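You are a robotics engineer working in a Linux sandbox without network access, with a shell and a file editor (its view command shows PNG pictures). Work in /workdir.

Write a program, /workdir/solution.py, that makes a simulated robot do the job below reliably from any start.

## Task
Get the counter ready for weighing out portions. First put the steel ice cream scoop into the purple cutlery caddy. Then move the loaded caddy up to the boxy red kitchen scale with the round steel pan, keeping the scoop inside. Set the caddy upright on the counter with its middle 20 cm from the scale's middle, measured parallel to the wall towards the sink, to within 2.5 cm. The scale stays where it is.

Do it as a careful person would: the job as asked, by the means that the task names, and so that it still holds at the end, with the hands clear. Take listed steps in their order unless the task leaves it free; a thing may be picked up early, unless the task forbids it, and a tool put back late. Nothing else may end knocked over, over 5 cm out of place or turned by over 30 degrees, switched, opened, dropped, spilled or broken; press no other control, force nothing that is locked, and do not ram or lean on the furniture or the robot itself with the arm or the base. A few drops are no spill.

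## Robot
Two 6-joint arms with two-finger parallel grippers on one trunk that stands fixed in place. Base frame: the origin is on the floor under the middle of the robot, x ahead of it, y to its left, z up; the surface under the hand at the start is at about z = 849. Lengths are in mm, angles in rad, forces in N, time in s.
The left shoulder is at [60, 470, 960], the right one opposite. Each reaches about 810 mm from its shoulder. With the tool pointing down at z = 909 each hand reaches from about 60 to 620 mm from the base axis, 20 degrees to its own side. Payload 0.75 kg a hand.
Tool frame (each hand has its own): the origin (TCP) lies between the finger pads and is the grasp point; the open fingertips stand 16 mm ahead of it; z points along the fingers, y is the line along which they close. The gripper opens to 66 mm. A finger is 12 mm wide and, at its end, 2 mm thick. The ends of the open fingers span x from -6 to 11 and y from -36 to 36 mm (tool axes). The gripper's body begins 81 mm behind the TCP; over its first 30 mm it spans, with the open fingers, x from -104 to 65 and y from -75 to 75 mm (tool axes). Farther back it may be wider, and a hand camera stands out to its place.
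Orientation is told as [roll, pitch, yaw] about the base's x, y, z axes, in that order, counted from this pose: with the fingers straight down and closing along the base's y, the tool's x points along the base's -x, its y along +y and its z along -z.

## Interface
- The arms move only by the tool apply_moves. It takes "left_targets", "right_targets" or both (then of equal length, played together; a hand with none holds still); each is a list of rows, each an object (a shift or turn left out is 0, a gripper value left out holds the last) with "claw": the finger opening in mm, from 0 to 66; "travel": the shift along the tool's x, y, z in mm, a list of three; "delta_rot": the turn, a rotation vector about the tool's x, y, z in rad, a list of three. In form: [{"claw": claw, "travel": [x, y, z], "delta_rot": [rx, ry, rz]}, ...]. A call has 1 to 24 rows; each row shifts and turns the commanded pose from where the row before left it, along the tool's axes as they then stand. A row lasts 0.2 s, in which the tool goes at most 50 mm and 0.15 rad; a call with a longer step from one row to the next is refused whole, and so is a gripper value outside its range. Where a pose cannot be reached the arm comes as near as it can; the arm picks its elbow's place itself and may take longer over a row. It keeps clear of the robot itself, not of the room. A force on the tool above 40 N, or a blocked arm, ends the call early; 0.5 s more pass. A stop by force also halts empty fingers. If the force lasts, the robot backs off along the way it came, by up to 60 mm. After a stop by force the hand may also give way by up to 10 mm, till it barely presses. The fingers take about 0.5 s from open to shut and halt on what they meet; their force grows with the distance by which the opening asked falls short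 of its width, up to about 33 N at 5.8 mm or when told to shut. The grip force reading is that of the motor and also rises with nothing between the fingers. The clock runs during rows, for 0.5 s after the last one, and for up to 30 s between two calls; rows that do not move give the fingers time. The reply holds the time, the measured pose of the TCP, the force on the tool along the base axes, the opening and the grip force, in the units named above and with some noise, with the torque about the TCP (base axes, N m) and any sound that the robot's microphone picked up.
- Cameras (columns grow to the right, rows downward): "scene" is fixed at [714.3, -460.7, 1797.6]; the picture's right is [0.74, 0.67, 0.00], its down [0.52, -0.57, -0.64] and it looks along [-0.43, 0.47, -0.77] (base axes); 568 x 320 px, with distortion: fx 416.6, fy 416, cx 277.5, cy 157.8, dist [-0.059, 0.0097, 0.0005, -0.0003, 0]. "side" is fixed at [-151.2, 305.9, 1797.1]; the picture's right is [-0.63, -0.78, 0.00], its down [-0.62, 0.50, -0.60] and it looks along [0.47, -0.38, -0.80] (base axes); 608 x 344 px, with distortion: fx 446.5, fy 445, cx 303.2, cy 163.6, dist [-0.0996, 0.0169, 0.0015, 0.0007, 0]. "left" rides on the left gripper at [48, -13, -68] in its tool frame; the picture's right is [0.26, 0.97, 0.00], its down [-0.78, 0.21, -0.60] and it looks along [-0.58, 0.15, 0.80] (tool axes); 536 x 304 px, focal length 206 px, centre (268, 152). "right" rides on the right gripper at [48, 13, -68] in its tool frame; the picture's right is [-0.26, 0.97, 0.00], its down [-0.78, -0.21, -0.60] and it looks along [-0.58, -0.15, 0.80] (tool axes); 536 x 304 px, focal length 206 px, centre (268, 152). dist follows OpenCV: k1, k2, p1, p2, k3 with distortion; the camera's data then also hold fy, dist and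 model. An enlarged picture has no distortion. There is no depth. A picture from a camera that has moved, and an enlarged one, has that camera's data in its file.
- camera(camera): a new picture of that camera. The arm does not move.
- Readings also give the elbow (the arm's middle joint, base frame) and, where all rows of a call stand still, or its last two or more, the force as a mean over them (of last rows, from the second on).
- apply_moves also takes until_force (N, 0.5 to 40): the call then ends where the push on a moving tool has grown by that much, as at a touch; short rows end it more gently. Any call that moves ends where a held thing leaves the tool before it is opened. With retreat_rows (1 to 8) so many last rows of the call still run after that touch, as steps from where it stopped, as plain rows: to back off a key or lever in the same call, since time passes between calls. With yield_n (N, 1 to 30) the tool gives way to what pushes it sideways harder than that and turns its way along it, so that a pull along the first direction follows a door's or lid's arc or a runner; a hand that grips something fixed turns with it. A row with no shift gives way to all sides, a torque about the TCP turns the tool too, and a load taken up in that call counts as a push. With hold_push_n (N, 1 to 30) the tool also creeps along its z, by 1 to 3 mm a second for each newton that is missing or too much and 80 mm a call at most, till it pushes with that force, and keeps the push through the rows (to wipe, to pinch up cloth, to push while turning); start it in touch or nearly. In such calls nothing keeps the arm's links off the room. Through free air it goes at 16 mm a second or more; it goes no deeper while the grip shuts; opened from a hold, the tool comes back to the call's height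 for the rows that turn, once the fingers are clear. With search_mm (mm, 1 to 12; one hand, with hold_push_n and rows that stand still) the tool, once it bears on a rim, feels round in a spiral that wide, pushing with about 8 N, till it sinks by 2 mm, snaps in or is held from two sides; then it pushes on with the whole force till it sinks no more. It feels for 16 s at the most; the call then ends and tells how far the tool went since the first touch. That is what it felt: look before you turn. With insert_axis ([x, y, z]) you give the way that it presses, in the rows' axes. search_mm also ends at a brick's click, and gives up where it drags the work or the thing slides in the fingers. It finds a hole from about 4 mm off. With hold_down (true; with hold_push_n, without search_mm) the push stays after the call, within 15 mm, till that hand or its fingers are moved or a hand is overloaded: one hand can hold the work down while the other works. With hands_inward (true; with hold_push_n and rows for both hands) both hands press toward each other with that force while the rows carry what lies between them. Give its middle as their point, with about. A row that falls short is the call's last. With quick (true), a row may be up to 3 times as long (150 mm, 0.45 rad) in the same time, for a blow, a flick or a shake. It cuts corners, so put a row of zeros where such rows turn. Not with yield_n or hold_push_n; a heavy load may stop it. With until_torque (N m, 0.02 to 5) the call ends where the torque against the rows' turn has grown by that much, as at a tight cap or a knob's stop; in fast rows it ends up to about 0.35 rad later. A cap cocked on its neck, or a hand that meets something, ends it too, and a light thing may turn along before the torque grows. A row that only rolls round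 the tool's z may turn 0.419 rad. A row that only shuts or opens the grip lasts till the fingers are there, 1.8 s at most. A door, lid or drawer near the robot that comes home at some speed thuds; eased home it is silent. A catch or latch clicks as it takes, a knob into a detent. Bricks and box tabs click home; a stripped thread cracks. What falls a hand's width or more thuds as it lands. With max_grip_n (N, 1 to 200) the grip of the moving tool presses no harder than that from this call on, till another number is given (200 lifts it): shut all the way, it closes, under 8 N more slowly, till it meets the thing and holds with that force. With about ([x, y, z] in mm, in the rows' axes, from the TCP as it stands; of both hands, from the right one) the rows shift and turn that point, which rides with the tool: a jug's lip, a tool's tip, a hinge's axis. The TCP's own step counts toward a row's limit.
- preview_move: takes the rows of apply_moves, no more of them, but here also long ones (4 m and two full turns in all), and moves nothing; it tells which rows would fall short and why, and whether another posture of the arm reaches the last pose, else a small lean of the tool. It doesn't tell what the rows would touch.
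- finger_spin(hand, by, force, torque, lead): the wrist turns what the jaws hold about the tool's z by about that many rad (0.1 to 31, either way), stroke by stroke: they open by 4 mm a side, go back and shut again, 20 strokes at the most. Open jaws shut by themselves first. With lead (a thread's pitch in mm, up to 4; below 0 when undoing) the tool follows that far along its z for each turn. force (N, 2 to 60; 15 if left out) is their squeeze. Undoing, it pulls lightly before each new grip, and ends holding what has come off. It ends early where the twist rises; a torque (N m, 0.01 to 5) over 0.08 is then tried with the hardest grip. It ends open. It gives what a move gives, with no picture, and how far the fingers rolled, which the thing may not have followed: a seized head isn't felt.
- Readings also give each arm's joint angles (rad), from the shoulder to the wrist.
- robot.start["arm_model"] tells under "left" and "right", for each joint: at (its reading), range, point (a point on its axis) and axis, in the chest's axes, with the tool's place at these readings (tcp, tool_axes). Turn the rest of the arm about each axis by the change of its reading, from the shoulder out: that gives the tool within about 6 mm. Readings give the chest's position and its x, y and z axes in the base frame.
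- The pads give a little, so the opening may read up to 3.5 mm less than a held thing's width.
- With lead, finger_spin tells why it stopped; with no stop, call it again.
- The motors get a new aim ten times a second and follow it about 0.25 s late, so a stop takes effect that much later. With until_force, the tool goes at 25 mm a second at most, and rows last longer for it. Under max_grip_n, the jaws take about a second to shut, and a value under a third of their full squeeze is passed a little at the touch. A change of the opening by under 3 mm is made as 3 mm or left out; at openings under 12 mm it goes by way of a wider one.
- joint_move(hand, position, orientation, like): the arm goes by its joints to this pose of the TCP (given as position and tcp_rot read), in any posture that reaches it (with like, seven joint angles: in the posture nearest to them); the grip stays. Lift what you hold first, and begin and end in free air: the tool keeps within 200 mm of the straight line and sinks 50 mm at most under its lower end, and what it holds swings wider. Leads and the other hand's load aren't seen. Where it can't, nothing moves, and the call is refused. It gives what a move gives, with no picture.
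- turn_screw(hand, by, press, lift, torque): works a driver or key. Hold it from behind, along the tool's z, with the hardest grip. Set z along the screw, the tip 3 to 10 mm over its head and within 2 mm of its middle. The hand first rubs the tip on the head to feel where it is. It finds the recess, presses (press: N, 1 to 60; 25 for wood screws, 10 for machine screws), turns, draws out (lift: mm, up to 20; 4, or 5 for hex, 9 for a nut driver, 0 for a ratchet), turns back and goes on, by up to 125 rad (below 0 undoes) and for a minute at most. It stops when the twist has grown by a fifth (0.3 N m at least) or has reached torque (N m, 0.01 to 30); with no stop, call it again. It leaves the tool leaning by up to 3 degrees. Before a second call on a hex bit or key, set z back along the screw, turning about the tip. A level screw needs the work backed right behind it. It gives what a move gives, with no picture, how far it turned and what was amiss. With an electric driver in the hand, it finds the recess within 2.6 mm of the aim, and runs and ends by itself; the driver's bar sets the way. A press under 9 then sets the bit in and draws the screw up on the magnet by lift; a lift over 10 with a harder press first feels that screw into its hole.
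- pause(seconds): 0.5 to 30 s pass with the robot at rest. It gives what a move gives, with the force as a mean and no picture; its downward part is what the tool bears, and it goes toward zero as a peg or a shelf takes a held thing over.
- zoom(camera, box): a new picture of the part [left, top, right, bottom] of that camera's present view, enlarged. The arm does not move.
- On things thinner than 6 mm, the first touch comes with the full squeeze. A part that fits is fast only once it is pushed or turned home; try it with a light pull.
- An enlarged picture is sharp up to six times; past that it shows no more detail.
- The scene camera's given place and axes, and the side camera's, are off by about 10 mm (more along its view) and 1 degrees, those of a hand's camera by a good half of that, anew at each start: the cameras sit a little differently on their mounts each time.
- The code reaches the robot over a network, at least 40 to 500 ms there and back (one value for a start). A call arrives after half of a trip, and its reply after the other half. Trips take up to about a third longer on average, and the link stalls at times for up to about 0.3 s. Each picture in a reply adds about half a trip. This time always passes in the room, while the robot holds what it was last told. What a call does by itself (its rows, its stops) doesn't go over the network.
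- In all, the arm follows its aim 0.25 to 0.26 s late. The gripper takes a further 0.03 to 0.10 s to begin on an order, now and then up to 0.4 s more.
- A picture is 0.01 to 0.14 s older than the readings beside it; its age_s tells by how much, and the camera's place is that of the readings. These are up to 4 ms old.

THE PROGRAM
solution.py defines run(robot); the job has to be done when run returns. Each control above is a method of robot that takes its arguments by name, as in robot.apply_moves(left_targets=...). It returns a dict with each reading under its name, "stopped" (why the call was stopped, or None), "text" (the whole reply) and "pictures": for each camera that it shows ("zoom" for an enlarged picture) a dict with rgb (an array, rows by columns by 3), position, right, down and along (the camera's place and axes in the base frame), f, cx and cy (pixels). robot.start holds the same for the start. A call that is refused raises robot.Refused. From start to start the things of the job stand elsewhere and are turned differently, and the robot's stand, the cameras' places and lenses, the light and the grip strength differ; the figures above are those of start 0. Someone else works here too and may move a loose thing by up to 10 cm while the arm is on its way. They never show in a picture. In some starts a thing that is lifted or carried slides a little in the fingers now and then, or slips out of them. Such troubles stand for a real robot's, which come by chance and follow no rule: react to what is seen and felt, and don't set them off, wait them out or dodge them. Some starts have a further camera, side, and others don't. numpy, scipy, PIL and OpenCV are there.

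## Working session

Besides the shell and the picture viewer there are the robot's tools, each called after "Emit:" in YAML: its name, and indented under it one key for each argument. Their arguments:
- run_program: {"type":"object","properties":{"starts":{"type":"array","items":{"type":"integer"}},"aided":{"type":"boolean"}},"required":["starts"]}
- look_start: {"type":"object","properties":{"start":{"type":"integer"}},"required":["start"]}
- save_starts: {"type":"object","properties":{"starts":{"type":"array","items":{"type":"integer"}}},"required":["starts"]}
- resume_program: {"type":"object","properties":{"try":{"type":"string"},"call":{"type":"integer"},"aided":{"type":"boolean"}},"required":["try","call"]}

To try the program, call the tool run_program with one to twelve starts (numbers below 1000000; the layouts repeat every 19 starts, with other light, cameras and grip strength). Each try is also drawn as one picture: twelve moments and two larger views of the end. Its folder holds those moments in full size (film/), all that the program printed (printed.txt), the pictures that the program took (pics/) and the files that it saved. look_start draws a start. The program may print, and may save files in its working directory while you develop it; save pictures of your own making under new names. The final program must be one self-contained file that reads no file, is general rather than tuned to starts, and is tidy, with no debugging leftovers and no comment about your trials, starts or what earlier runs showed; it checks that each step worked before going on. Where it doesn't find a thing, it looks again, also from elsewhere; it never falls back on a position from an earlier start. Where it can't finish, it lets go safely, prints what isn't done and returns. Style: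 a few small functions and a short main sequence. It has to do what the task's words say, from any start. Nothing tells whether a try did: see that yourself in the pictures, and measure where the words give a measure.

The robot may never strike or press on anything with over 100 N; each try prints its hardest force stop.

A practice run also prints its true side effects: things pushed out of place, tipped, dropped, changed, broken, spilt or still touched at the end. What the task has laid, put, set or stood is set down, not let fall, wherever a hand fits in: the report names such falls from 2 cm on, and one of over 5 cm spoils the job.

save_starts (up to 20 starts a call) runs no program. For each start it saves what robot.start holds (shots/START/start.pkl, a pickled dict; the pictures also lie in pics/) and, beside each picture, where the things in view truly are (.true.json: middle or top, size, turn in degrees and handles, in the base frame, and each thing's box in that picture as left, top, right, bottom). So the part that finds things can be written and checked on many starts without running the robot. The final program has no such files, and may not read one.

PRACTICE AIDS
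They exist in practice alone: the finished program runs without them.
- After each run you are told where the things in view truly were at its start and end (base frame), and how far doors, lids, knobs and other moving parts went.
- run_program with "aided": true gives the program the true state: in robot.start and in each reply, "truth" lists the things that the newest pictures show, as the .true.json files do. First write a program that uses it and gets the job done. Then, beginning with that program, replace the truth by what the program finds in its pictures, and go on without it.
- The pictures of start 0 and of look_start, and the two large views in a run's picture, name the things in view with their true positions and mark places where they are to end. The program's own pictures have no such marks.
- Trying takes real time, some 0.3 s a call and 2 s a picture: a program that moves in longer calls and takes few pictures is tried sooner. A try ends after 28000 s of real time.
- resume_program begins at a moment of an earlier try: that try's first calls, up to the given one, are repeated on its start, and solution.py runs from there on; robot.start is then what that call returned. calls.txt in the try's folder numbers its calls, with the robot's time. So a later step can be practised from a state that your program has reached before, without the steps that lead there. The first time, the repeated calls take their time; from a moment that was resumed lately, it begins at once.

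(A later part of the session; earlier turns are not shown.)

```bash
cd /workdir && cat p3_see.py p3b_find.py
```

```text
# ---------------------------------------------------------------- seeing

# Where the open fingers may show in the left hand's picture; the right one is its mirror image.
FINGER_OUTLINES = ([(0, 88), (215, 70), (218, 110), (135, 304), (0, 304)],
                   [(325, 135), (345, 110), (536, 175), (536, 304), (350, 304)])
FINGER_GAP = [(261, 150), (290, 150), (292, 301), (203, 301)]   # what shows between them when they hold the scoop
# Points whose hull is the coloured part of each thing, in the thing's own frame.
HULLS = {"caddy": np.vstack([rounded_ring(67.5, 45, 13, COUNTER_Z + z) for z in (3, 131)]),
         "scale": np.vstack([rounded_ring(75, 75, 19, COUNTER_Z + z) for z in (10, 152)]),
         "cloth": np.array([(x, y, z) for y in (-138, 138) for x, z in
                            ((-130, 1040), (-95, 1085), (-40, 1120), (30, 1134), (156, 1126))], float)}
# What a picture of each thing should show.
OUTLINES = {"caddy": np.vstack([HULLS["caddy"], rounded_ring(75, 52, 13, RIM_Z + 35)]), "scale": HULLS["scale"],
            "scoop": balls([-105, 0, 105], [-30, 30], [AXIS_Z])[:, :3]}
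# Where the fits begin, counted from the middle of the coloured patch, and how freely each thing may turn.
FIRST_TRIES = {"caddy": [(0, 0, yaw) for yaw in (0, 0.8, 1.57, -0.8)], "scale": [(0, 0, yaw) for yaw in (0, 0.5, -0.5)],
               "cloth": [(x, 0, 0) for x in (60, 0, -60, -120)]}
YAW_LEEWAY = {"caddy": 0.5, "scale": 0.5, "cloth": 0.03}
BOWL_MOUTH = frame(BOWL_X, 0, 7, pitch=-0.12)

Sighting = namedtuple("Sighting", "place share outline cost")


def camera_pose(pic):
    pose = np.eye(4)
    pose[:3] = np.column_stack([pic["right"], pic["down"], pic["along"], pic["position"]])
    return pose


def clear_view(camera, shape, holding=False):
    """Mask of the pixels that no finger hides."""
    clear = np.zeros(shape[:2], np.uint8)
    if holding:
        cv2.fillPoly(clear, [np.int32(FINGER_GAP)], 1)
    else:
        clear[2:-2, 2:-2] = 1
    if camera in ("left", "right") and not holding:
        cv2.fillPoly(clear, [np.int32(outline) for outline in FINGER_OUTLINES], 0)
    return (clear[:, ::-1] if camera == "right" else clear) > 0


def prepared(pic, camera, holding=False):
    return dict(pic, camera=camera, pose=camera_pose(pic), clear=clear_view(camera, pic["rgb"].shape, holding))


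def skewed(pic, rotvec, lift=0.0):
    """The picture with its camera turned about the point where the fingers meet, and lifted."""
    pose = pic["pose"].copy()
    pivot = pose[:3, 3] + 85 * pose[:3, 2]
    pose[:3, :3] = turn(rotvec) @ pose[:3, :3]
    pose[:3, 3] = pivot - 85 * pose[:3, 2] + [0, 0, lift]
    return dict(pic, pose=pose)


def project(pic, points):
    local = (points - pic["pose"][..., None, :3, 3]) @ pic["pose"][..., :3, :3]
    u = np.clip(local[..., :2] / np.maximum(local[..., 2:], 1.0), -5, 5)
    if "dist" in pic:
        r2 = np.minimum((u * u).sum(-1, keepdims=True), 1.5)
        u = u * (1 + pic["dist"][0] * r2 + pic["dist"][1] * r2 * r2)
    return u * [pic["f"], pic.get("fy", pic["f"])] + [pic["cx"] - 0.5, pic["cy"] - 0.5]


def rays(pic, pixels):
    u = (pixels + 0.5 - np.array([pic["cx"], pic["cy"]])) / pic["f"]
    ray = np.concatenate([u, np.ones(u.shape[:-1] + (1,))], -1) @ pic["pose"][:3, :3].T
    return ray / np.linalg.norm(ray, axis=-1, keepdims=True)


def circles(pic, centres, radius):
    """Pixels of a circle that faces the camera round each centre."""
    angle = np.radians(np.arange(0, 360, 30))
    circle = np.column_stack([np.cos(angle), np.sin(angle)]) @ pic["pose"][:3, :2].T
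    return project(pic, centres[..., None, :] + radius * circle)


def sample(image, pixels):
    """The image's values at the pixels; zero outside it."""
    u, v = np.moveaxis(np.rint(pixels).astype(int), -1, 0)
    inside = (u >= 0) & (v >= 0) & (u < image.shape[1]) & (v < image.shape[0])
    values = image[v * inside, u * inside]
    values[~inside] = 0
    return values


def camera_skew(pic, expected):
    """The camera's error of orientation, from the room's edges along and across the wall and upright."""
    grey = cv2.cvtColor(pic["rgb"], cv2.COLOR_RGB2GRAY)
    grey = np.clip(150 * np.sqrt(grey / (np.median(grey) + 1)), 0, 255).astype(np.uint8)
    lines = cv2.createLineSegmentDetector(0, 0.9, 0.6, 1.0).detect(grey)[0]
    if lines is None:
        return expected
    lines = lines.reshape(-1, 2, 2).astype(float)
    length = np.linalg.norm(lines[:, 1] - lines[:, 0], axis=1)
    keep = (length > 18) & sample(bare(pic), lines.mean(1))
    lines, length = lines[keep], length[keep]
    normal = np.cross(rays(pic, lines[:, 0]), rays(pic, lines[:, 1]))
    normal /= np.linalg.norm(normal, axis=1, keepdims=True)
    middle = rays(pic, lines.mean(1))

    def misfit(skew, slack):
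        back = turn(skew).T
        off = np.abs(normal @ back) / np.sqrt(np.maximum(1 - (middle @ back) ** 2, 0.05))
        off = off.min(1) / (slack * np.hypot(0.003, 0.4 / length))
        return np.r_[off * np.sqrt(np.minimum(length, 120) / 25 / (1 + off * off / 2)), (skew - expected) / 0.03]

    fits = []
    for start in expected + 0.05 * np.vstack([np.zeros(3), np.eye(3), -np.eye(3)]):
        rough = least_squares(misfit, start, args=(3,), x_scale=0.01, max_nfev=25)
        fits.append(least_squares(misfit, rough.x, args=(1,), x_scale=0.01, max_nfev=25))
    return min(fits, key=lambda fit: fit.cost).x


def tinted(pic, name):
    """Mask of the pixels that have the thing's colour."""
    r, g, b = cv2.GaussianBlur(pic["rgb"].astype(np.float32), (0, 0), 0.7).transpose(2, 0, 1)
    if name == "caddy":
        return np.minimum(r, b) - g > 0.17 * (np.maximum(r, b) + 10)
    if name == "scale":
        return (r - 2 * g + b > 0.3 * (r + 10)) & (b - g < 0.2 * (r - g))
    return b - np.maximum(r, g) > 0.33 * (b + 10)


def bare(pic):
    """Mask of the pixels that show neither a finger nor a coloured thing."""
    coloured = np.any([tinted(pic, name) for name in HULLS], 0).astype(np.uint8)
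    coloured = cv2.morphologyEx(coloured, cv2.MORPH_OPEN, np.ones((3, 3)))
    return pic["clear"] & (cv2.dilate(coloured, np.ones((7, 7))) == 0)


def beyond(pixels, shape):
    """How far each pixel lies outside the hull of the shape's pixels."""
    hull = shape[cv2.convexHull(shape.astype(np.float32), returnPoints=False)[:, 0]]
    edge = np.roll(hull, -1, 0) - hull
    normal = edge[:, ::-1] * [1, -1] / np.maximum(np.hypot(*edge.T), 1e-9)[:, None]
    return (pixels @ normal.T - (hull * normal).sum(1)).max(-1)


def hull_area(pixels):
    return cv2.contourArea(cv2.convexHull(pixels.astype(np.float32))) + 1


def fit_boxes(pic, outlines, starts, leeway):
    """Places that make the things' shapes run along their outlines, parts of which may be hidden."""
    def shapes(v):
        view = skewed(pic, v[:3], v[3])
        return [project(view, moved(standing(p), HULLS[name])) for name, p in zip(outlines, v[4:].reshape(-1, 3))]

    def misfit(v, rough):
        parts = [v[:4] / [0.012, 0.02, 0.012, 8], ((v[4:].reshape(-1, 3) - starts) / leeway).ravel()]
        for outline, shape in zip(outlines.values(), shapes(v)):
            off = (beyond(outline, shape) + 0.75) / (np.sqrt(len(outline)) / 2 if rough else 1)
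            off = np.where(off > 0, np.sqrt(np.log1p(off * off)), off / np.sqrt(1 + off * off / 2))
            parts.append(off * np.sqrt(80 / len(off)))
        return np.concatenate(parts)

    v, scale = np.r_[np.zeros(4), np.ravel(starts)], [0.005] * 3 + [3] + [3, 3, 0.03] * len(starts)
    for rough in (True, False):
        fit = least_squares(misfit, v, args=(rough,), x_scale=scale, max_nfev=20)
        v = fit.x
    return fit.cost, v[4:].reshape(-1, 3), shapes(v)


def near_counter(place):
    return 200 < place[0] < 900 and abs(place[1]) < 850


def find_box(pic, name, guess=None):
    """Where the caddy, the scale or the cloth shows in the picture, or None."""
    mask = cv2.morphologyEx(tinted(pic, name).astype(np.uint8), cv2.MORPH_CLOSE, np.ones((3, 3)))
    blobs = []
    for contour in sorted(cv2.findContours(mask, cv2.RETR_EXTERNAL, cv2.CHAIN_APPROX_NONE)[0], key=cv2.contourArea):
        ray = rays(pic, contour[:, 0].mean(0))
        spot = pic["pose"][:3, 3] + ray * (HULLS[name][:, 2].mean() - pic["pose"][2, 3]) / min(ray[2], -0.01)
        if cv2.contourArea(contour) > 150 and near_counter(spot):
            blobs.append((contour[:, 0].astype(float), spot[:2]))
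    if not blobs:
        return None
    pixels = np.vstack([blob for blob, spot in blobs if np.linalg.norm(spot - blobs[-1][1]) < 130])
    outline = pixels[(beyond(pixels, pixels) > -1.5 - len(pixels) / 400) & sample(pic["clear"], pixels)]
    if len(outline) < 25:
        return None
    if guess is None:
        starts, leeway = np.r_[blobs[-1][1], 0] + FIRST_TRIES[name], [200, 200, YAW_LEEWAY[name]]
    else:
        starts, leeway = [guess], [15, 15, 0.06]
    fits = (fit_boxes(pic, {name: outline}, [start], leeway) for start in starts)
    seen = [Sighting(place, hull_area(pixels) / hull_area(shape), outline, cost) for cost, (place,), (shape,) in fits]
    return min((s for s in seen if s.share < 1.3 and near_counter(s.place)), key=lambda s: s.cost, default=None)


def top_view(pic, image, xs, ys, z):
    """The image as it would show from straight above, were all of it at height z."""
    points = np.stack(np.broadcast_arrays(xs[:, None], ys, z), -1)
    return cv2.remap(image.astype(np.uint8), project(pic, points).astype(np.float32), None, cv2.INTER_LINEAR)


def find_edge(pic):
    """x of the inner side of the pale strip along the counter's front, or None."""
    xs, ys = np.arange(150, 700, 4.0), np.arange(-600, 500, 10.0)
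    grey, seen = (top_view(pic, image, xs, ys, COUNTER_Z) for image in (pic["rgb"].mean(-1), bare(pic)))
    level = np.array([np.quantile(row[ok > 0], 0.25) if ok.sum() > 10 else 0 for row, ok in zip(grey, seen)])
    strip = (level > 1.7 * np.median(level[(xs > 430) & (level > 0)])) & (xs < 430)
    return xs[strip].max() if strip.any() else None


def scoop_stencil(yaw, pitch):
    """The lying scoop from above, on a grid of that pitch: positive on it, negative around it."""
    x, y = np.meshgrid(*[np.arange(-120, 120.1, pitch)] * 2, indexing="ij")
    along, across = x * np.cos(yaw) + y * np.sin(yaw), y * np.cos(yaw) - x * np.sin(yaw)
    s = np.clip(along, -84, 50)
    handle = np.hypot(along - s, across) - np.interp(s, [-84, -45, -15, 15, 50], [11, 14, 12, 8.5, 8])
    gap = np.minimum(handle, np.hypot(along - BOWL_X, across) - BOWL_R)
    on, around = gap < 0, (gap > 3) & (gap < 17)
    return (on / on.sum() - around / around.sum()).astype(np.float32)


def find_scoop(pic, is_free, guess, reach, pitch, least_seen=1.0):
    """(score, place) of the best match for the lying scoop within reach (x, y, yaw) of the guess.
    What the picture doesn't show of it counts against it only below the share least_seen."""
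    xs, ys = (np.arange(m - r - 120, m + r + 120, pitch) for m, r in zip(guess[:2], reach))
    rgb = top_view(pic, pic["rgb"], xs, ys, AXIS_Z)
    seen = (top_view(pic, bare(pic), xs, ys, AXIS_Z) > 0) & is_free(xs, ys)
    if seen.mean() < 0.02:
        return 0.0, None
    filled = np.where(seen[..., None], rgb, np.median(rgb[seen], axis=0).astype(np.uint8))
    smooth = cv2.GaussianBlur(rgb.astype(np.float32), (0, 0), 1.2 / pitch)
    light = np.log((smooth + 8) / (cv2.medianBlur(filled, int(90 / pitch) | 1) + np.float32(8)))
    small, large = (np.ones((int(size / pitch) | 1,) * 2) for size in (6, 10))
    busy = cv2.morphologyEx(light.mean(-1), cv2.MORPH_GRADIENT, small)
    busy = cv2.erode(cv2.morphologyEx(busy, cv2.MORPH_CLOSE, large), small)
    cool = 1.7 * light[..., 2] - 0.7 * light[..., 0]
    steel = (np.clip(np.maximum(cool / 0.35, busy / 0.45), 0, 1) - 0.45) * seen
    yaws, scores = guess[2] + np.arange(-reach[2], reach[2], np.radians(2 * pitch)), []
    for stencil in (scoop_stencil(yaw, pitch) for yaw in yaws):
        share = cv2.matchTemplate(np.float32(seen), np.abs(stencil) / 2, cv2.TM_CCORR)
        scores.append(cv2.matchTemplate(np.float32(steel), stencil, cv2.TM_CCORR) / np.maximum(share, least_seen))
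    k, i, j = np.unravel_index(np.argmax(scores), np.shape(scores))
    return np.max(scores), np.array([xs[i] + 120, ys[j] + 120, yaws[k]])


def find_held_scoop(pic, tool, grip):
    """(score, grip) as the glinting mouth of the bowl shows it; the scoop may have swung in the fingers."""
    farthest = 1.0 - np.arcsin(grip[0, 2])   # swung farther, the bowl is hidden by the handle
    swing, aside = grid(np.arange(-0.35, farthest, 0.01), np.arange(-16, 17, 2))
    poses = frame(grip[0, 3], aside, pitch=swing) @ frame(-grip[0, 3])
    angle, radius = grid(np.radians(np.arange(0, 360, 20)), [11, 21])
    mouth = moved(BOWL_MOUTH, np.column_stack([radius * np.cos(angle), radius * np.sin(angle), 0 * angle]))
    on = project(pic, moved(tool @ np.linalg.inv(grip) @ poses, mouth))
    lip = on[:, (radius == 21) & (np.cos(angle) > -0.2)]
    around = np.concatenate([lip + [0, 5], lip + 0.3 * (lip - on.mean(1, keepdims=True)) + [0, 5]], 1)
    green = cv2.GaussianBlur(pic["rgb"][..., 1].astype(np.float32), (0, 0), 0.7)
    light = np.log((green + 25) / (np.median(green) + 25))
    busy = cv2.morphologyEx(np.maximum(light, 0), cv2.MORPH_GRADIENT, np.ones((1, 7)))
    bright = cv2.morphologyEx(np.uint8(light > 0.05), cv2.MORPH_CLOSE, np.ones((3, 9)))
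    steel = np.clip(busy / 0.5, 0, 1) * bright * ~tinted(pic, "caddy")
    scores = sample(steel, on).mean(1) - sample(steel, around).mean(1)
    best = (scores - (aside / 50) ** 2).argmax()
    return scores[best], np.linalg.inv(poses[best]) @ grip


def without_scoop(pic, scoop):
    """The picture with the scoop at that pose blanked out, since its steel mirrors the caddy."""
    mask = np.zeros(pic["clear"].shape, np.uint8)
    for xs, radius in (([-30, 10], 14), ([10, 50], 11), ([BOWL_X], BOWL_R + 1)):
        pixels = circles(pic, moved(scoop, balls(xs, [0], [0])[:, :3]), radius)
        cv2.fillConvexPoly(mask, cv2.convexHull(np.int32(pixels).reshape(-1, 2)), 1)
    clear = pic["clear"] & (cv2.dilate(mask, np.ones((9, 9))) == 0)
    return dict(pic, rgb=pic["rgb"] * (1 - mask[..., None]), clear=clear)


def leaning_handles():
    """All the ways the scoop may lean in the caddy, each as points along its handle in the caddy's frame."""
    mouth = np.column_stack(grid(np.linspace(-52, 52, 11), np.linspace(-30, 30, 7)))
    rim = mouth[(np.abs(mouth) > [51, 29]).any(1)]
    rim = np.vstack([rim, rim * [1.12, 1.2]])
    x, y, k = grid(np.linspace(-42, 42, 7), np.linspace(-20, 20, 3), np.arange(len(rim)))
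    bowl = np.column_stack([x, y, np.full(len(k), COUNTER_Z + BOWL_R)])
    axis = np.column_stack([rim[k], np.full(len(k), RIM_Z)]) - bowl
    axis /= np.linalg.norm(axis, axis=1, keepdims=True)
    return (bowl[:, None] + np.linspace(75, 155, 5)[:, None] * axis[:, None])[axis[:, 2] < 0.97]


def handle_scores(pic, handles):
    """For each way of leaning, how well a bright, cool handle shows there, and not beside or beyond it."""
    rgb = cv2.GaussianBlur(pic["rgb"].astype(np.float32), (0, 0), 1) + 10
    r, g, b = np.log(rgb / np.median(rgb[bare(pic)], axis=0)).transpose(2, 0, 1)
    steel = np.clip(2.5 * np.minimum(b, g + 0.15) - 1.7 * r + 0.2, 0, 1.3) * ~tinted(pic, "caddy") * pic["clear"]
    past_end = 2.35 * handles[:, 4:] - 1.35 * handles[:, 3:4]
    on, beside, past = (np.sort(sample(steel, circles(pic, points, radius)), -1)
                        for points, radius in ((handles[:, 2:], 6), (handles[:, 3:], 21), (past_end, 4)))
    return on.mean((1, 2)) - beside[..., :10].mean((1, 2)) - 0.4 * past.mean((1, 2))
```

```bash
cd /workdir && cat p4_plan.py
```

```text
# ---------------------------------------------------------------- planning

ENOUGH = 40.0   # a margin above this makes a plan no better
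LEAST = 8.0     # a plan needs this margin


def scoop_grips(along, leans, rolls, flips, best_lean=0):
    """Tool poses in the scoop's frame that take it by the handle, and a cost for each."""
    x, lean, roll, flip = grid(along, np.radians(leans), np.radians(rolls), flips)
    grips = frame(x, roll=roll) @ frame(pitch=lean) @ frame(yaw=flip) @ DOWN
    grips[:, 2, 3] = COUNTER_Z - AXIS_Z - moved(grips, FINGER_ENDS)[..., 2].min(1)
    return grips, 15 * np.abs(lean - np.radians(best_lean)) + 80 * np.maximum(np.abs(lean) - 0.7, 0) + 230 * roll ** 2


def pick_margin(cell, hand, tools):
    """The margin for coming straight down on the scoop at these tool poses."""
    solids = cell.solids()
    above = hand.margin(np.stack([raised(tools, 70), backed(tools, 70, 1.2)]), solids, fingers(OPEN)).min(0)
    beside = clearance(moved(tools, fingers(OPEN)[:, :3]), fingers(OPEN)[:, 3], solids[1:])
    return np.min([hand.margin(tools, solids), above, beside], 0)


def ways_in(cell, hand, grips):
    """For each grip, ways of the scoop into the caddy, bowl first: tool poses above, halfway and
    at the bottom, and a merit for each way. Best is a handle that leans into a corner on the sink's
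    side, where it leaves the other walls free to grip. A caddy that juts out over the counter's edge
    would tip under a handle that falls that way, or a bowl that presses there."""
    caddy = cell.places["caddy"]
    juts = caddy[0] < cell.edge + 45
    lean, corner, spin = grid(np.radians([-22, -11, 11, 22]), [-0.5, 0.5], np.radians(np.arange(0, 360, 15)))
    upended = frame(pitch=np.pi / 2 - lean, yaw=corner) @ frame(roll=spin) @ frame(-BOWL_X)
    stages = ((0, RIM_Z + BOWL_R + 25), (15, RIM_Z - 40), (60, COUNTER_Z + BOWL_R + 4))
    ways = np.stack([standing(caddy) @ frame(shift * lean * (not juts), z=z) @ upended for shift, z in stages], 1)
    tools = ways[None] @ grips[:, None, None]
    margin = hand.margin(tools, cell.solids(), fingers(30) - [0, 0, 0, 18]).min(2)
    to_bowl = ways[:, 0, :3, 0]
    cost = 60 * (np.radians(22) - np.abs(lean)) + 15 * (to_bowl[:, 1] > 0) + 600 * juts * (to_bowl[:, 0] > 0)
    return tools, np.where(margin > LEAST, np.minimum(margin, ENOUGH) - cost, -np.inf)


def free_spots(cell):
    """Poses in which the scoop could be laid on the counter."""
    middle = cell.places["caddy"][1]
    last = cell.places["cloth"][1] - 270 if "cloth" in cell.places else middle + 240   # short of the drain board
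    x, y, yaw = grid(np.arange(70, 330, 30), np.arange(middle - 240, last, 30), np.radians(np.arange(0, 360, 20)))
    spots = frame(cell.edge + x, y, AXIS_Z, yaw=yaw)
    body = moved(spots, SCOOP_BODY[:, :3])
    free = clearance(body, SCOOP_BODY[:, 3], cell.solids()[1:]) > 35
    return spots[free & (body[..., 0].min(1) > cell.edge + 45)]


def loading_merits(cell, spots, grips):
    """For each hand, spot and grip: how well a scoop that lies there could be taken and put into the caddy."""
    merit = np.full((len(cell.hands), len(spots), len(grips)), -np.inf)
    for hand, table in zip(cell.hands, merit):
        way_in = ways_in(cell, hand, grips)[1].max(1)
        ok = way_in > -np.inf
        margin = pick_margin(cell, hand, spots[:, None] @ grips[ok])
        table[:, ok] = np.where(margin > LEAST, np.minimum(margin, way_in[ok] + 10) + 0.2 * way_in[ok], -np.inf)
    return merit


def relays(cell, scoop, spots, onward):
    """(merit, hand, grip, spot) for ways to lay the scoop at another spot, given each spot's onward merit."""
    bonus = 0.2 * onward - np.linalg.norm(spots[:, :3, 3] - scoop[:3, 3], axis=1) / 60 - 22
    bonus -= 0.25 * np.maximum(cell.edge + 100 - moved(spots, SCOOP_BODY[:, :3])[..., 0].min(1), 0)
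    leans = [-50, -40, -30, -15, 0, 15, 30, 40, 50]
    grips, cost = scoop_grips([-62, -45, -20, 0, 15], leans, [-18, -10, 0, 10, 18], [0, np.pi])
    cost += np.interp(grips[:, 0, 3], [-62, -45, -20, 15], [15, 0, 0, 18])
    for hand in cell.hands:
        here = np.minimum(pick_margin(cell, hand, scoop @ grips), ENOUGH)
        for k in np.argsort(np.where(here > LEAST, cost - here, np.inf))[:24]:
            margin = np.minimum(pick_margin(cell, hand, spots @ grips[k]), here[k])
            merit = np.where(margin > LEAST, np.minimum(margin - cost[k], onward) + bonus, -np.inf)
            yield merit.max(), hand, grips[k], spots[merit.argmax()]


def plan_scoop(cell):
    """(hand, grip, spot): spot is None if this grip puts the scoop in, else where to lay it for a better one."""
    scoop = standing(cell.places["scoop"], AXIS_Z)
    spots = np.concatenate([scoop[None], free_spots(cell)])
    grips, cost = scoop_grips([-62], [-40, -30, -20], [-10, 0, 10], [0], -30)   # the camera then sees bowl and caddy
    merits = loading_merits(cell, spots, grips) - cost
    plans = [(merit.max(), hand, grips[merit.argmax()], None) for hand, merit in zip(cell.hands, merits[:, 0])]
    onward = merits.max((0, 2))
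    good = np.argsort(-onward)[:400]
    merit, *plan = max(chain(plans, relays(cell, scoop, spots[good], onward[good])), key=lambda plan: plan[0])
    if merit == -np.inf:
        raise Mishap("the scoop can't be brought to the caddy from where it lies")
    return plan


def caddy_grips():
    """Tool poses in the caddy's frame that pinch a wall: as the fingers come down, and once the caddy
    has turned into line with them; and a cost for each."""
    yaw, shift, depth, lean, twist, flip = grid(
        np.arange(4) * np.pi / 2, np.arange(-30, 31, 10), [14, 24],
        np.radians(np.arange(-50, 51, 10)), np.radians([-16, 0, 16]), [0, np.pi])
    short = np.abs(np.sin(yaw)) > 0.5
    length, across = np.where(short, CADDY_HALF[::-1, None], CADDY_HALF[:, None])
    opened, shut = (frame(yaw=yaw) @ frame(shift, across, RIM_Z - depth, pitch=lean, yaw=angle) @ frame(yaw=flip) @ DOWN
                    for angle in (twist, 0))
    # The leaning inner finger must come out over the next wall.
    fits = length - shift * np.sign(lean) > (depth + 17) * np.tan(np.abs(lean) + 0.28) + 10
    fits &= np.abs(shift) < length - 25
    cost = 12 * np.abs(lean) + 0.35 * np.abs(shift) + 10 * short + 50 * np.abs(twist) - 0.9 * depth
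    return opened[fits], shut[fits], cost[fits]


def carry_path(start, end, count):
    """Poses of the caddy on a straight way, just above the counter, from one place to another."""
    x, y, yaw = np.moveaxis(np.linspace(start, end, count), -1, 0)
    twist = (yaw[-1] - yaw[0] + np.pi) % (2 * np.pi) - np.pi
    return frame(x, y, 22.0, yaw=np.linspace(yaw[0], yaw[0] + twist, count))


def plan_caddy(cell, shift):
    """(hand, opened grip, shut grip, end): the end place is shifted that far, or by as much of it as one
    grip allows, or else drawn nearer for a better grip; and it may be turned."""
    caddy = cell.places["caddy"]
    opened, shut, cost = caddy_grips()
    tools, inner = standing(caddy) @ opened, fingers(PINCH)
    starts = place_of(tools @ np.linalg.inv(shut))
    descent = np.stack([backed(tools, height) for height in (0, 25, 50)])
    handle = clearance(moved(descent, inner[:, :3]), inner[:, 3], cell.handle_solids()).min(0)
    others = cell.solids(without="caddy")
    body = np.vstack([CADDY_BODY, np.r_[cell.handle[-1], 13]])
    for way in (shift, 0.75 * shift, 0.5 * shift, 0.25 * shift, [-90, 0], [-50, 30]):
        best, plan = -np.inf, None
        for hand in cell.hands:
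            here = hand.margin(np.stack([tools, backed(tools)]), cell.solids()).min(0)
            here = np.minimum(here, 1.5 * handle + 8)
            ok = np.flatnonzero(here > LEAST)
            for yaw in np.radians([0, -20, 20, -45, 45, -70, 70, -90, 90]) if len(ok) else ():
                end = caddy + np.r_[way, yaw]
                path, there = carry_path(starts[ok], end, 7), standing(end) @ shut[ok]
                margin = hand.margin(np.concatenate([path @ shut[ok], [there, backed(there)]]), others).min(0)
                passing = clearance(moved(path, body[:, :3]), body[:, 3], others).min(0) + 10
                margin = np.min([margin, here[ok], passing], 0)
                merit = np.where(margin > LEAST, np.minimum(margin, ENOUGH) - cost[ok] - 15 * abs(yaw), -np.inf)
                if merit.max() > best:
                    k = ok[merit.argmax()]
                    best, plan = merit.max(), (hand, opened[k], shut[k], end)
        if plan:
            return plan
    raise Mishap("the caddy can't be taken where it stands")


def view_poses(cell, hand, names, steepness):
    """Tool poses from which the hand's camera may look at these things, and a merit for each:
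    best are safe and near ones that show them whole, looking down at about that angle."""
    things = [moved(standing(cell.places[name]), OUTLINES[name]) for name in names]
    middle = np.mean([thing.mean(0) for thing in things], 0)
    bearing = np.arctan2(*(middle - hand.shoulder)[1::-1])
    yaw, tilt, distance, ahead = grid(bearing + np.radians(np.arange(-75, 76, 15)), np.radians(np.arange(-10, 61, 10)),
                                      np.arange(280, 740, 40), [0.2, 0.3, 0.45, 0.6, 0.75])
    tools = frame(pitch=-tilt, yaw=yaw) @ DOWN
    sight = (tools @ frame(pitch=-ahead) @ frame(roll=hand.mount[1, 3] / 90))[:, :3, 2]   # through the fingers' gap
    eyes = middle - distance[:, None] * sight
    tools[:, :3, 3] = eyes - tools[:, :3, :3] @ hand.mount[:3, 3]
    clear = cv2.erode(clear_view(hand.side, hand.lens["rgb"].shape).astype(np.uint8), np.ones((25, 25)))
    seen = sample(clear, project(dict(hand.lens, pose=tools @ hand.mount), np.vstack(things))).mean(1)
    t = np.linspace(0.15, 1, 10)[:, None]
    in_sight = np.min([clearance((1 - t) * thing.mean(0) + t * eyes[:, None], 0, cell.solids(name)[1:])
                       for name, thing in zip(names, things)], 0)
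    margin = hand.margin(tools, cell.solids(), hand.front)
    merit = 0.5 * np.minimum(margin, 50) + 200 * seen + 1.5 * np.minimum(in_sight, 55) - distance / 8
    if "scale" in names:   # its pan hides it from above
        x, y, z = (eyes - things[names.index("scale")].mean(0)).T
        merit -= 250 * np.maximum(np.arctan2(z, np.hypot(x, y)) - 0.87, 0)
    return tools, np.where(margin > 22, merit - 50 * np.abs(np.arcsin(-sight[:, 2]) - steepness), -np.inf)
```

```bash
cd /workdir && cat p5_job.py dev.py rep2.sh
```

```text
# ---------------------------------------------------------------- the counter

class Cell:
    """The two hands and what is known of the counter."""

    def __init__(self, robot):
        self.robot = robot
        self.hands = [Hand(robot, "left"), Hand(robot, "right")]
        self.places = {}
        self.edge = None      # x of the counter's front edge
        self.filled = False   # whether the scoop may be in the caddy: it was taken there, or isn't on the counter
        self.handle = None    # points of the scoop's handle in the caddy's frame, when last seen there

    def other(self, hand):
        return self.hands[hand is self.hands[0]]

    def handle_solids(self):
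        points = [] if self.handle is None else moved(standing(self.places["caddy"]), self.handle)
        return [solid((x, y, 0), 13, 13, z - 13, z + 13, 13) for x, y, z in points]

    def solids(self, without=None):
        """What the arms have to keep clear of; the counter comes first."""
        solids = [solid((0, 0, 0), 2000, 2000, 0, COUNTER_Z - 15), solid((-100, 0, 0), 290, 600, 0, 915)]
        if self.edge is not None:
            solids.append(solid((self.edge + COUNTER_DEPTH + 200, 0, 0), 200, 2000, 0, 2000))
        if "cloth" in self.places:
            drainer = self.places["cloth"] * [1, 1, 0] + [45, 10, 0]
            solids += [solid(drainer, 195, 192, 0, 1045, 30), solid(drainer + [25, 0, 0], 170, 192, 0, 1135, 30)]
        if "scale" in self.places and without != "scale":
            scale = self.places["scale"]
            solids += [solid(scale, 80, 80, 0, 1020, 10), solid(scale, 102, 102, 1025, 1062, 102)]
        if "caddy" in self.places and without != "caddy":
            top = RIM_Z + 45 * (self.filled and self.handle is None)
            solids += [solid(self.places["caddy"], *(CADDY_HALF + 1.5), 0, top, 8)] + self.handle_solids()[-1:]
        return solids

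    def is_free(self, xs, ys):
        """Which points of this grid are open counter."""
        points = np.stack(np.broadcast_arrays(xs[:, None], ys, AXIS_Z), -1)
        return (xs[:, None] > self.edge + 6) & (clearance(points[..., None, :], 0, self.solids()[1:]) > -25)

    def go(self, hand, tool):
        """Take the hand to that pose, clear of the things and of the other arm."""
        other = self.other(hand)
        elbow, wrist, pose = other.links(other.joints(other.pose())[0])
        tip = pose[:3, 3]
        parts = ((elbow, 50), ((elbow + wrist) / 2, 60), (wrist, 60), ((wrist + tip) / 2, 95), (tip, 45))
        hand.swing(tool, self.solids() + [solid((x, y, 0), r, r, z - r, z + r, r) for (x, y, z), r in parts], self.edge)

    def park(self, hand, inward=0.7, tilt=0.55):
        """Hold the hand high and near its shoulder, turned inward and tilted forward by these angles."""
        side = -np.sign(hand.shoulder[1])
        pose = frame(*(hand.shoulder + [190, side * 120 * inward, 235]), pitch=-tilt, yaw=side * inward) @ DOWN
        if np.linalg.norm(hand.aim - raised(pose, SAG)) > 2:
            self.go(hand, pose)

    def overviews(self, hands):
        """Pictures of the counter from one place after another."""
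        for view in ((0.7, 0.55), None, (0.0, 0.85), (0.0, 0.4), (0.6, 0.2), (1.1, 0.6)):
            for hand in hands if view else ():
                self.park(self.other(hand))
                self.park(hand, *view)
                yield hand.picture()
            for camera in () if view else sorted(set(self.robot.start["pictures"]) - {"left", "right"}):
                for hand in self.hands:
                    self.park(hand)
                yield prepared(self.robot.camera(camera=camera)["pictures"][camera], camera)

    def close_views(self, names, hands, steepness, count):
        """That many pictures of these things, each from the best new place."""
        options = [(hand, *view_poses(self, hand, names, steepness)) for hand in hands]
        for _ in range(count):
            for hand, tools, merit in options:
                merit[np.linalg.norm((tools - hand.pose())[:, :3, 3], axis=1) < 70] -= 100
            hand, tools, merit = max(options, key=lambda option: option[2].max())
            if merit.max() > -np.inf:
                self.park(self.other(hand))
                self.go(hand, tools[merit.argmax()])
                yield hand.picture()


def spot(cell, pic, name, close):
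    """The thing's place if the picture shows it well enough, else None."""
    if name != "scoop":
        seen = find_box(pic, name)
        return seen.place if seen and seen.share > 0.6 and seen.cost < 45 else None
    if close:
        score, place = find_scoop(pic, cell.is_free, cell.places["scoop"], (200, 200, np.pi), 2)
    else:
        score, place = find_scoop(pic, cell.is_free, (cell.edge + 240, -60, 0), (240, 440, np.pi), 3)
    return place if score > (0.47 if close else 0.33) else None


def survey(cell):
    """Find the counter's edge and, each from its best picture, the things that stand on it."""
    edges, best = [], dict.fromkeys(HULLS, 0.0)
    for pic in cell.overviews(cell.hands):
        edges += filter(None, [find_edge(pic)])
        for name in HULLS:
            seen = find_box(pic, name)
            worth = min(seen.share, 1) - seen.cost / 100 - 0.3 * (pic["camera"] not in ("left", "right")) if seen else 0
            if worth > best[name]:
                best[name], cell.places[name] = worth, seen.place
        if len(edges) >= 3 and min(best.values()) > 0.2 and best["cloth"] > 0.7:
            break
    if not (edges and best["caddy"] and best["scale"]):
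        raise Mishap("the counter's edge, the caddy or the scale wasn't found")
    cell.edge = np.median(edges)
    if best["cloth"]:   # the drainer under it stands no farther back than against the wall
        cell.places["cloth"][0] = min(cell.places["cloth"][0], cell.edge + COUNTER_DEPTH - 195)


def locate(cell, name, hands):
    """Look closely at the thing, where it was last or else wherever it seems to be; returns the picture."""
    known = dict(cell.places)
    for place in chain([known.get(name)], (spot(cell, pic, name, False) for pic in cell.overviews(hands))):
        if place is not None:
            cell.places[name] = place
            for pic in cell.close_views([name], hands, 0.8 if name == "scale" else 1.25, 1):
                place = spot(cell, pic, name, True)
                if place is not None:
                    cell.places[name] = place
                    return pic
            cell.places = dict(known)
    raise Mishap("the %s wasn't found" % name)


def scoop_is_in_caddy(cell):
    """Find the caddy and, if the scoop may be in it, see from two sides or more how its handle leans."""
    cell.handle = None
    first = locate(cell, "caddy", cell.hands)
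    handles, scores = leaning_handles(), []
    for pic in chain([first], cell.close_views(["caddy"], cell.hands, 1.0, 3)) if cell.filled else ():
        seen = find_box(pic, "caddy", cell.places["caddy"])
        scores += [handle_scores(pic, moved(standing(seen.place), handles))] if seen else []
        if len(scores) > 1:
            best_two = np.sort(scores, 0)[-2:].mean(0)
            if best_two.max() > 0.55 - 0.05 * len(scores):
                cell.handle = handles[best_two.argmax()]
                return True
    return False


def way_to_goal(cell):
    """The shift that the caddy still needs, from two pictures that show it together with the scale and agree."""
    names, shifts = ["caddy", "scale"], []
    nearest = min(cell.hands, key=lambda hand: abs(hand.shoulder[1] - cell.places["scale"][1]))
    for pic in cell.close_views(names, [nearest], 0.85, 4):
        seen = [find_box(pic, name) for name in names]
        if not all(s and s.share > 0.6 for s in seen):
            continue
        outlines = {name: s.outline for name, s in zip(names, seen)}
        cost, (caddy, scale), _ = fit_boxes(pic, outlines, [s.place for s in seen], [200, 200, 0.5])
        if cost < 48:
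            cell.places["scale"] = scale
            shift = (scale - caddy)[:2] + GOAL_OFFSET
            for earlier in shifts:
                if np.linalg.norm(shift - earlier) < 12:
                    return (shift + earlier) / 2
            shifts.append(shift)
    if shifts:
        return np.median(shifts, axis=0)
    locate(cell, "scale", cell.hands)
    return (cell.places["scale"] - cell.places["caddy"])[:2] + GOAL_OFFSET


# ---------------------------------------------------------------- the job

def pick_scoop(cell, hand, grip):
    """Take the scoop by its handle and lift it."""
    scoop = standing(cell.places["scoop"], AXIS_Z)
    cell.park(cell.other(hand))
    cell.go(hand, backed(scoop @ grip, 70, 1.2))
    hand.settle(backed(scoop @ grip, 70, 1.2), 6)
    score, place = find_scoop(hand.picture(), cell.is_free, cell.places["scoop"], (32, 32, 0.16), 1.5, 0.5)
    if score < 0.49:
        raise Mishap("the scoop no longer lies where it was seen")
    scoop = scoop @ frame(y=(np.linalg.inv(scoop) @ standing(place, AXIS_Z) @ grip - grip)[1, 3])
    hand.settle(raised(scoop @ grip, 45), 8)
    hand.claw(56)
    if hand.touch_down(scoop @ grip) > 16:
        raise Mishap("the fingers didn't get down to the scoop")
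    hand.claw(0)
    if not THIN < hand.width() < 33:
        raise Mishap("the fingers didn't close on the scoop's handle")
    swung = [frame(grip[0, 3], pitch=angle) @ frame(-grip[0, 3]) for angle in (0, 0.25, 0.5)]
    hand.front = np.vstack([fingers(30)] + [carried(SCOOP_BODY, np.linalg.inv(pose) @ grip) for pose in swung])
    hand.origin = scoop @ grip
    hand.settle(raised(hand.origin, 70), 15)


def lay_scoop(cell, hand, tool):
    """Lay the held scoop on the counter, with the tool at that pose."""
    cell.go(hand, raised(tool, 70))
    hand.settle(raised(tool, 50), 8)
    hand.touch_down(tool)
    hand.release(50)


def sight_caddy(cell, hand, pic, least_area):
    """Correct the caddy's place by what the holding hand sees; if that is too little, the other hand looks first."""
    seen = find_box(pic, "caddy", cell.places["caddy"])
    if not (seen and seen.cost < 40 and hull_area(seen.outline) > least_area):
        hand.nudge(hand.lifted(hand.pose(), 25))
        locate(cell, "caddy", [cell.other(hand)])
        cell.park(cell.other(hand))
        seen = find_box(pic, "caddy", cell.places["caddy"])
    if seen and seen.cost < 40:
        cell.places["caddy"] = seen.place


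def aim_scoop(cell, hand, grip):
    """Bring the bowl over the middle of the caddy, going by what the hand sees; returns the way in."""
    held, above = grip, hand.pose()
    for looks in range(7):
        (ways,), (merit,) = ways_in(cell, hand, held[None])
        if merit.max() == -np.inf:
            raise Mishap("the scoop can't be put into the caddy with this grip")
        turning = np.linalg.norm((ways[:, 0] - above)[:, :3, :3], axis=(1, 2))
        best = (merit - 60 * looks * turning).argmax()
        above, caddy = ways[best, 0], cell.places["caddy"]
        poses = np.linalg.inv(standing(caddy)) @ np.stack([hand.pose(), above]) @ np.linalg.inv(held)
        (now,), (wanted,) = moved(poses, SCOOP_BODY[-1:, :3])
        if not looks or turning[best] > 0.3 or np.linalg.norm(now - wanted) > 45:
            hand.nudge(hand.lifted(hand.pose(), 25))
            cell.go(hand, hand.lifted(above, 20))
        elif np.linalg.norm((now - wanted) * [0.6, 1, 0]) < 6 + looks:
            return ways[best]
        hand.settle(above)
        pic = hand.picture()
        score, held = find_held_scoop(pic, hand.pose(), grip)
        if score < 0.15:
            raise Mishap("the scoop's bowl doesn't show in the hand")
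        hand.front = np.vstack([fingers(30), carried(SCOOP_BODY, held)])
        sight_caddy(cell, hand, without_scoop(pic, hand.pose() @ np.linalg.inv(held)), 80 if looks else 330)
        if looks > 1:   # the joints' play makes full corrections overshoot
            cell.places["caddy"][:2] = (cell.places["caddy"][:2] + caddy[:2]) / 2
    raise Mishap("the scoop couldn't be brought over the caddy")


def insert_scoop(cell, hand, grip):
    """Lower the scoop till its bowl stands on the caddy's floor, and let go."""
    above, halfway, bottom = aim_scoop(cell, hand, grip)
    try:
        hand.nudge(raised(above, -20))
        hand.nudge(halfway)
        if hand.touch_down(bottom) > 35:
            raise Mishap("the scoop didn't go down into the caddy")
    except Mishap:
        hand.settle(above, 10)
        raise
    hand.claw(45)
    hand.front, hand.origin = fingers(OPEN), None
    clear = raised(hand.pose(), 20)
    hand.settle(clear, 8)
    hand.settle(raised(clear, 15) @ frame(z=-60), 12)
    hand.claw(OPEN)


def fetch_scoop(cell):
    """Put the scoop into the caddy, or first lay it where it can be gripped for that."""
    try:
        pic = locate(cell, "scoop", cell.hands)
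    except Mishap:
        cell.filled = True
        raise
    cell.filled = False
    hand, grip, spot = plan_scoop(cell)
    if pic["camera"] != hand.side:
        locate(cell, "scoop", [hand])
        hand, grip, spot = plan_scoop(cell)
    pick_scoop(cell, hand, grip)
    if spot is not None:
        lay_scoop(cell, hand, spot @ grip)
        cell.places["scoop"] = place_of(spot)
        return
    try:
        insert_scoop(cell, hand, grip)
    finally:
        cell.filled = True   # even a scoop that slipped may have landed in it


def move_caddy(cell, shift):
    """Pinch a wall of the caddy, carry it by shift and set it down."""
    hand, opened, shut, end = plan_caddy(cell, shift)
    before = cell.places["caddy"]
    cell.park(cell.other(hand))
    cell.go(hand, backed(standing(before) @ opened))
    hand.settle(backed(standing(before) @ opened), 6)
    seen = find_box(hand.picture(), "caddy", before)
    if not seen or seen.cost > 35 or np.linalg.norm((seen.place - before) * [1, 1, 200]) > 40:
        raise Mishap("the caddy no longer stands where it was seen")
    tool, end = standing(seen.place) @ opened, end + (seen.place - before) * [1, 1, 0]
    hand.claw(PINCH)
    for height in (45, 20, 0):
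        hand.settle(backed(tool, height), 5)
    hand.claw(0)
    if not EMPTY < hand.width() < THIN:
        raise Mishap("the fingers didn't close on the caddy's wall")
    start = place_of(tool @ np.linalg.inv(shut))
    for pose in carry_path(start, end, int(np.linalg.norm((end - start)[:2]) / 50) + 3):
        hand.settle(pose @ shut, 7)
        cell.places["caddy"] = place_of(pose)
    hand.settle(pose @ shut, 3)
    hand.touch_down(standing(end) @ shut, ())
    hand.release(36)


def let_go(cell):
    """After a mishap: put down what a hand still holds, open it and lift it clear."""
    for hand in cell.hands:
        if hand.width() > THIN and hand.origin is not None:
            hand.nudge(hand.lifted(hand.pose(), 25))
            lay_scoop(cell, hand, hand.origin)
        elif EMPTY < hand.width() < THIN:
            hand.touch_down(raised(hand.pose(), -20), ())
        if hand.width() < OPEN - 4:
            hand.release(max(36, hand.width() + 6) if hand.width() > EMPTY else 0)


def next_step(cell):
    """See how things stand and do what is due; returns whether the job is seen to be done."""
    let_go(cell)
    if cell.edge is None:
        survey(cell)
        locate(cell, "scale", cell.hands)
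    if not scoop_is_in_caddy(cell):
        fetch_scoop(cell)
        return False
    shift = way_to_goal(cell)
    if np.linalg.norm(shift) > NEAR_ENOUGH:
        move_caddy(cell, shift)
        return False
    return True


def run(robot):
    cell, done = Cell(robot), False
    for _ in range(MOST_STEPS):
        try:
            done = next_step(cell)
        except (Mishap, robot.Refused) as trouble:
            print("Trying again:", trouble)
        if done:
            break
    with suppress(Mishap, robot.Refused):
        let_go(cell)
        for hand in cell.hands:
            cell.park(hand)
    if done:
        print("Done: the scoop is in the caddy, and the caddy stands by the scale.")
    elif cell.handle is None:
        print("Not done: the scoop wasn't seen in the caddy, and the caddy wasn't set by the scale.")
    else:
        print("Not done: the loaded caddy isn't known to stand at its place by the scale.")


# ======== development wrapper
import pickle, time, traceback, inspect, io, builtins
CAP=520; LOG=[]; TRUE={}; NCALL=[0]; CELL=[]; FORCES=[]; LAST={}
NAMES={'scoop':'ice cream scoop','caddy':'purple cutlery caddy','scale':'scale pan','cloth':'blue dish cloth'}
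TXT=[None]
def say(*a):
    if TXT[0]: builtins.print(' '.join(str(x) for x in a).replace('.0,',',').replace('.0]',']').replace(', ',','),file=TXT[0],flush=True)
def ii(v): return np.round(v).astype(int).tolist()
def where():
    n=[f.function for f in inspect.stack(0)]
    for k in('aim_scoop','way_to_goal','survey','locate','scoop_is_in_caddy','pick_scoop','move_caddy','lay_scoop','insert_scoop','let_go','next_step','run'):
        if k in n:
            if k=='locate' or (k=='aim_scoop' and 'locate' in n): return ('over ' if 'overviews' in n else 'look ')+[f.frame.f_locals['name'] for f in inspect.stack(0) if f.function=='locate'][0]
            return k
class Spy:
    def __init__(s,r): s.r=r; s.start=r.start; s.Refused=r.Refused; s.take(r.start)
    def take(s,res):
        for t in res.get('truth',[]): TRUE[t['name']]=t
    def __getattr__(s,n):
        def f(**k):
            try: res=getattr(s.r,n)(**k)
            except s.Refused as e: say(NCALL[0],'REFUSED',n,str(e)[:150]); raise
            NCALL[0]+=1; s.take(res)
            if NCALL[0]>CAP: raise RuntimeError('dev cap')
            if res['stopped']: say(NCALL[0],'STOP',res['stopped'][:90],res['left_contact_force'],res['right_contact_force'])
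            if n=='apply_moves':
                sd='left' if 'left_targets' in k else 'right'; FORCES.append((res[sd+'_joint angles'],res[sd+'_contact_force'],res['stopped']))
                if 0: say(NCALL[0],'ins',ii(res[sd+'_position']),ii(res[sd+'_contact_force']),state(),ii(TRUE[NAMES['scoop']]['handles'][0]) if AIDED[0] else '')
                for key in res:
                    if any(w in key for w in('sound','heard','short','reach')): say(NCALL[0],where(),key[:30],str(res[key])[:90])
            if n=='camera':
                c=k['camera']; h=[h for h in CELL[0].hands if h.side==c]
                LOG.append(dict(tag=where(),side=c,pic=res['pictures'][c],T=dict(TRUE),call=NCALL[0],places=dict(CELL[0].places),skew=np.zeros(3),edge=CELL[0].edge))
            return res
        return f
def true_place(n):
    t=TRUE.get(NAMES[n]); return None if t is None else np.array([*t['centre'][:2],np.radians(t.get('yaw',0))])
def err(n,p):
    t=true_place(n) if AIDED[0] else None
    if p is None: return None
    if t is None: return ii(p*[1,1,57.3])
    per={'scoop':360,'caddy':180}.get(n,90); return 'e',ii(np.r_[(p-t)[:2],(np.degrees(p[2]-t[2])+per/2)%per-per/2])
def state():
    s=TRUE.get(NAMES['scoop']); c=TRUE.get(NAMES['caddy'])
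    return f"S{s['centre']} y{s['yaw']:.0f} t{s['tilt']} C{c['centre']} y{c['yaw']:.0f} t{c['tilt']}" if s and c else ''
def wrap(obj,name,after):
    g=obj[name] if isinstance(obj,dict) else getattr(obj,name)
    def f(*a,**k):
        r=g(*a,**k); after(r,*a); return r
    obj.__setitem__(name,f) if isinstance(obj,dict) else setattr(obj,name,f)
AIDED=[False]; G=globals()
def _pic(r,h): LOG[-1].update(skew=h.skew,pose=rotated(h.pose(),-h.skew),width=h.width())
def _claw(r,h,o):
    if o!=OPEN: say(NCALL[0],where(),h.side[0],'claw',round(o),f"w{h.width()}",ii(h.pose()[:3,3]),f"lag{h.pose()[2,3]-h.aim[2,3]:.0f}",state())
def tag(): return f"{NCALL[0]} {LOG[-1]['tag']} {LOG[-1]['side']}" if LOG else ''
def _box(r,pic,name,guess=None):
    if r is not None and LOG[-1]['tag'] not in('way_to_goal','survey') or r is None and LOG[-1]['tag']!='survey': say(tag(),name,r and (err(name,r.place),f"sh{r.share:.2f} c{r.cost:.0f}"))
def _held(r,pic,tool,grip):
    LOG[-1]['grip']=grip; rel=r[1]@np.linalg.inv(grip); x=''
    if AIDED[0]:
        t=TRUE[NAMES['scoop']]; c=np.array(t['centre']); u=c-t['handles'][0]; x=('bowl-caddy',ii((c+71*u/np.linalg.norm(u)-TRUE[NAMES['caddy']]['centre'])[:2]))
    say(tag(),f"held {r[0]:.2f} swing {np.degrees(np.arctan2(rel[2,0],rel[0,0])):.0f}",x)
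def _fit(r,pic,o,*a):
    if len(o)==2: say(tag(),'pair',ii((r[1][1]-r[1][0])[:2]+GOAL_OFFSET),f"c{r[0]:.0f}",('true',ii((true_place('scale')-true_place('caddy'))[:2]+GOAL_OFFSET)) if AIDED[0] else '')
def _grip(g): return ii(g[:3,3]),np.round(g[:3,2],2).tolist(),'x',ii(g[:3,0])
def _in(r,c):
    if not c.filled: return
    x=''
    if AIDED[0] and r:
        t=TRUE[NAMES['scoop']]; m=np.array(t['centre']); u=np.array(t['handles'][0])-m
        x=('herr',ii(moved(standing(c.places['caddy']),c.handle)[-1]-m-84*u/np.linalg.norm(u)),state())
    say(NCALL[0],'in caddy',r,ii(c.handle[-1]) if r else '',x)
def instrument():
    wrap(Hand,'picture',_pic); wrap(Hand,'claw',_claw); wrap(Cell,'__init__',lambda r,c,rb:CELL.append(c))
    wrap(Hand,'touch_down',lambda r,h,g,*a:LAST.update(td=r) or say(NCALL[0],where(),f"touch {r:.0f}"))
    wrap(G,'find_box',_box); wrap(G,'find_held_scoop',_held); wrap(G,'fit_boxes',_fit)
    wrap(G,'find_scoop',lambda r,*a:say(tag(),f"scoop {r[0]:.2f}",err('scoop',r[1])))
    wrap(G,'handle_scores',lambda r,p,h:say(tag(),f"handle {r.max():.2f}",ii(h[r.argmax(),-1])))
    wrap(G,'scoop_is_in_caddy',_in)
    wrap(G,'survey',lambda r,c:say(NCALL[0],'survey edge',c.edge,*[(n,err(n,p)) for n,p in c.places.items()]))
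    wrap(G,'plan_scoop',lambda r,c:say('plan',r[0].side,*_grip(r[1]),None if r[2] is None else np.round(r[2][:2,[3,0]],1).tolist()))
    wrap(G,'plan_caddy',lambda r,c,s:say('plan',r[0].side,*_grip(r[1]),'twisted'*(not np.allclose(r[1],r[2])),ii((r[3]-c.places['caddy'])*[1,1,57.3])))
    G['print']=lambda *a:say(NCALL[0],'PRINT',*a)
real_run=run
def run(robot):
    TXT[0]=open('log.txt','w'); AIDED[0]='truth' in robot.start; instrument()
    try: real_run(Spy(robot))
    except Exception: say(traceback.format_exc()); builtins.print('CRASH')
    pickle.dump(LOG,open('log.pkl','wb')); pickle.dump(FORCES,open('forces.pkl','wb'))
#!/bin/sh
for d in runs/$1*; do echo "== $d"; grep -E "PRINT|plan|in caddy|STOP|REFUSED|held|None|pair|Error|touch (-?[1-9][0-9])" $d/log.txt | sed 's/stopped in row//; s/; the commanded.*//; s/way_to_goal //' | cut -c1-130; done
```

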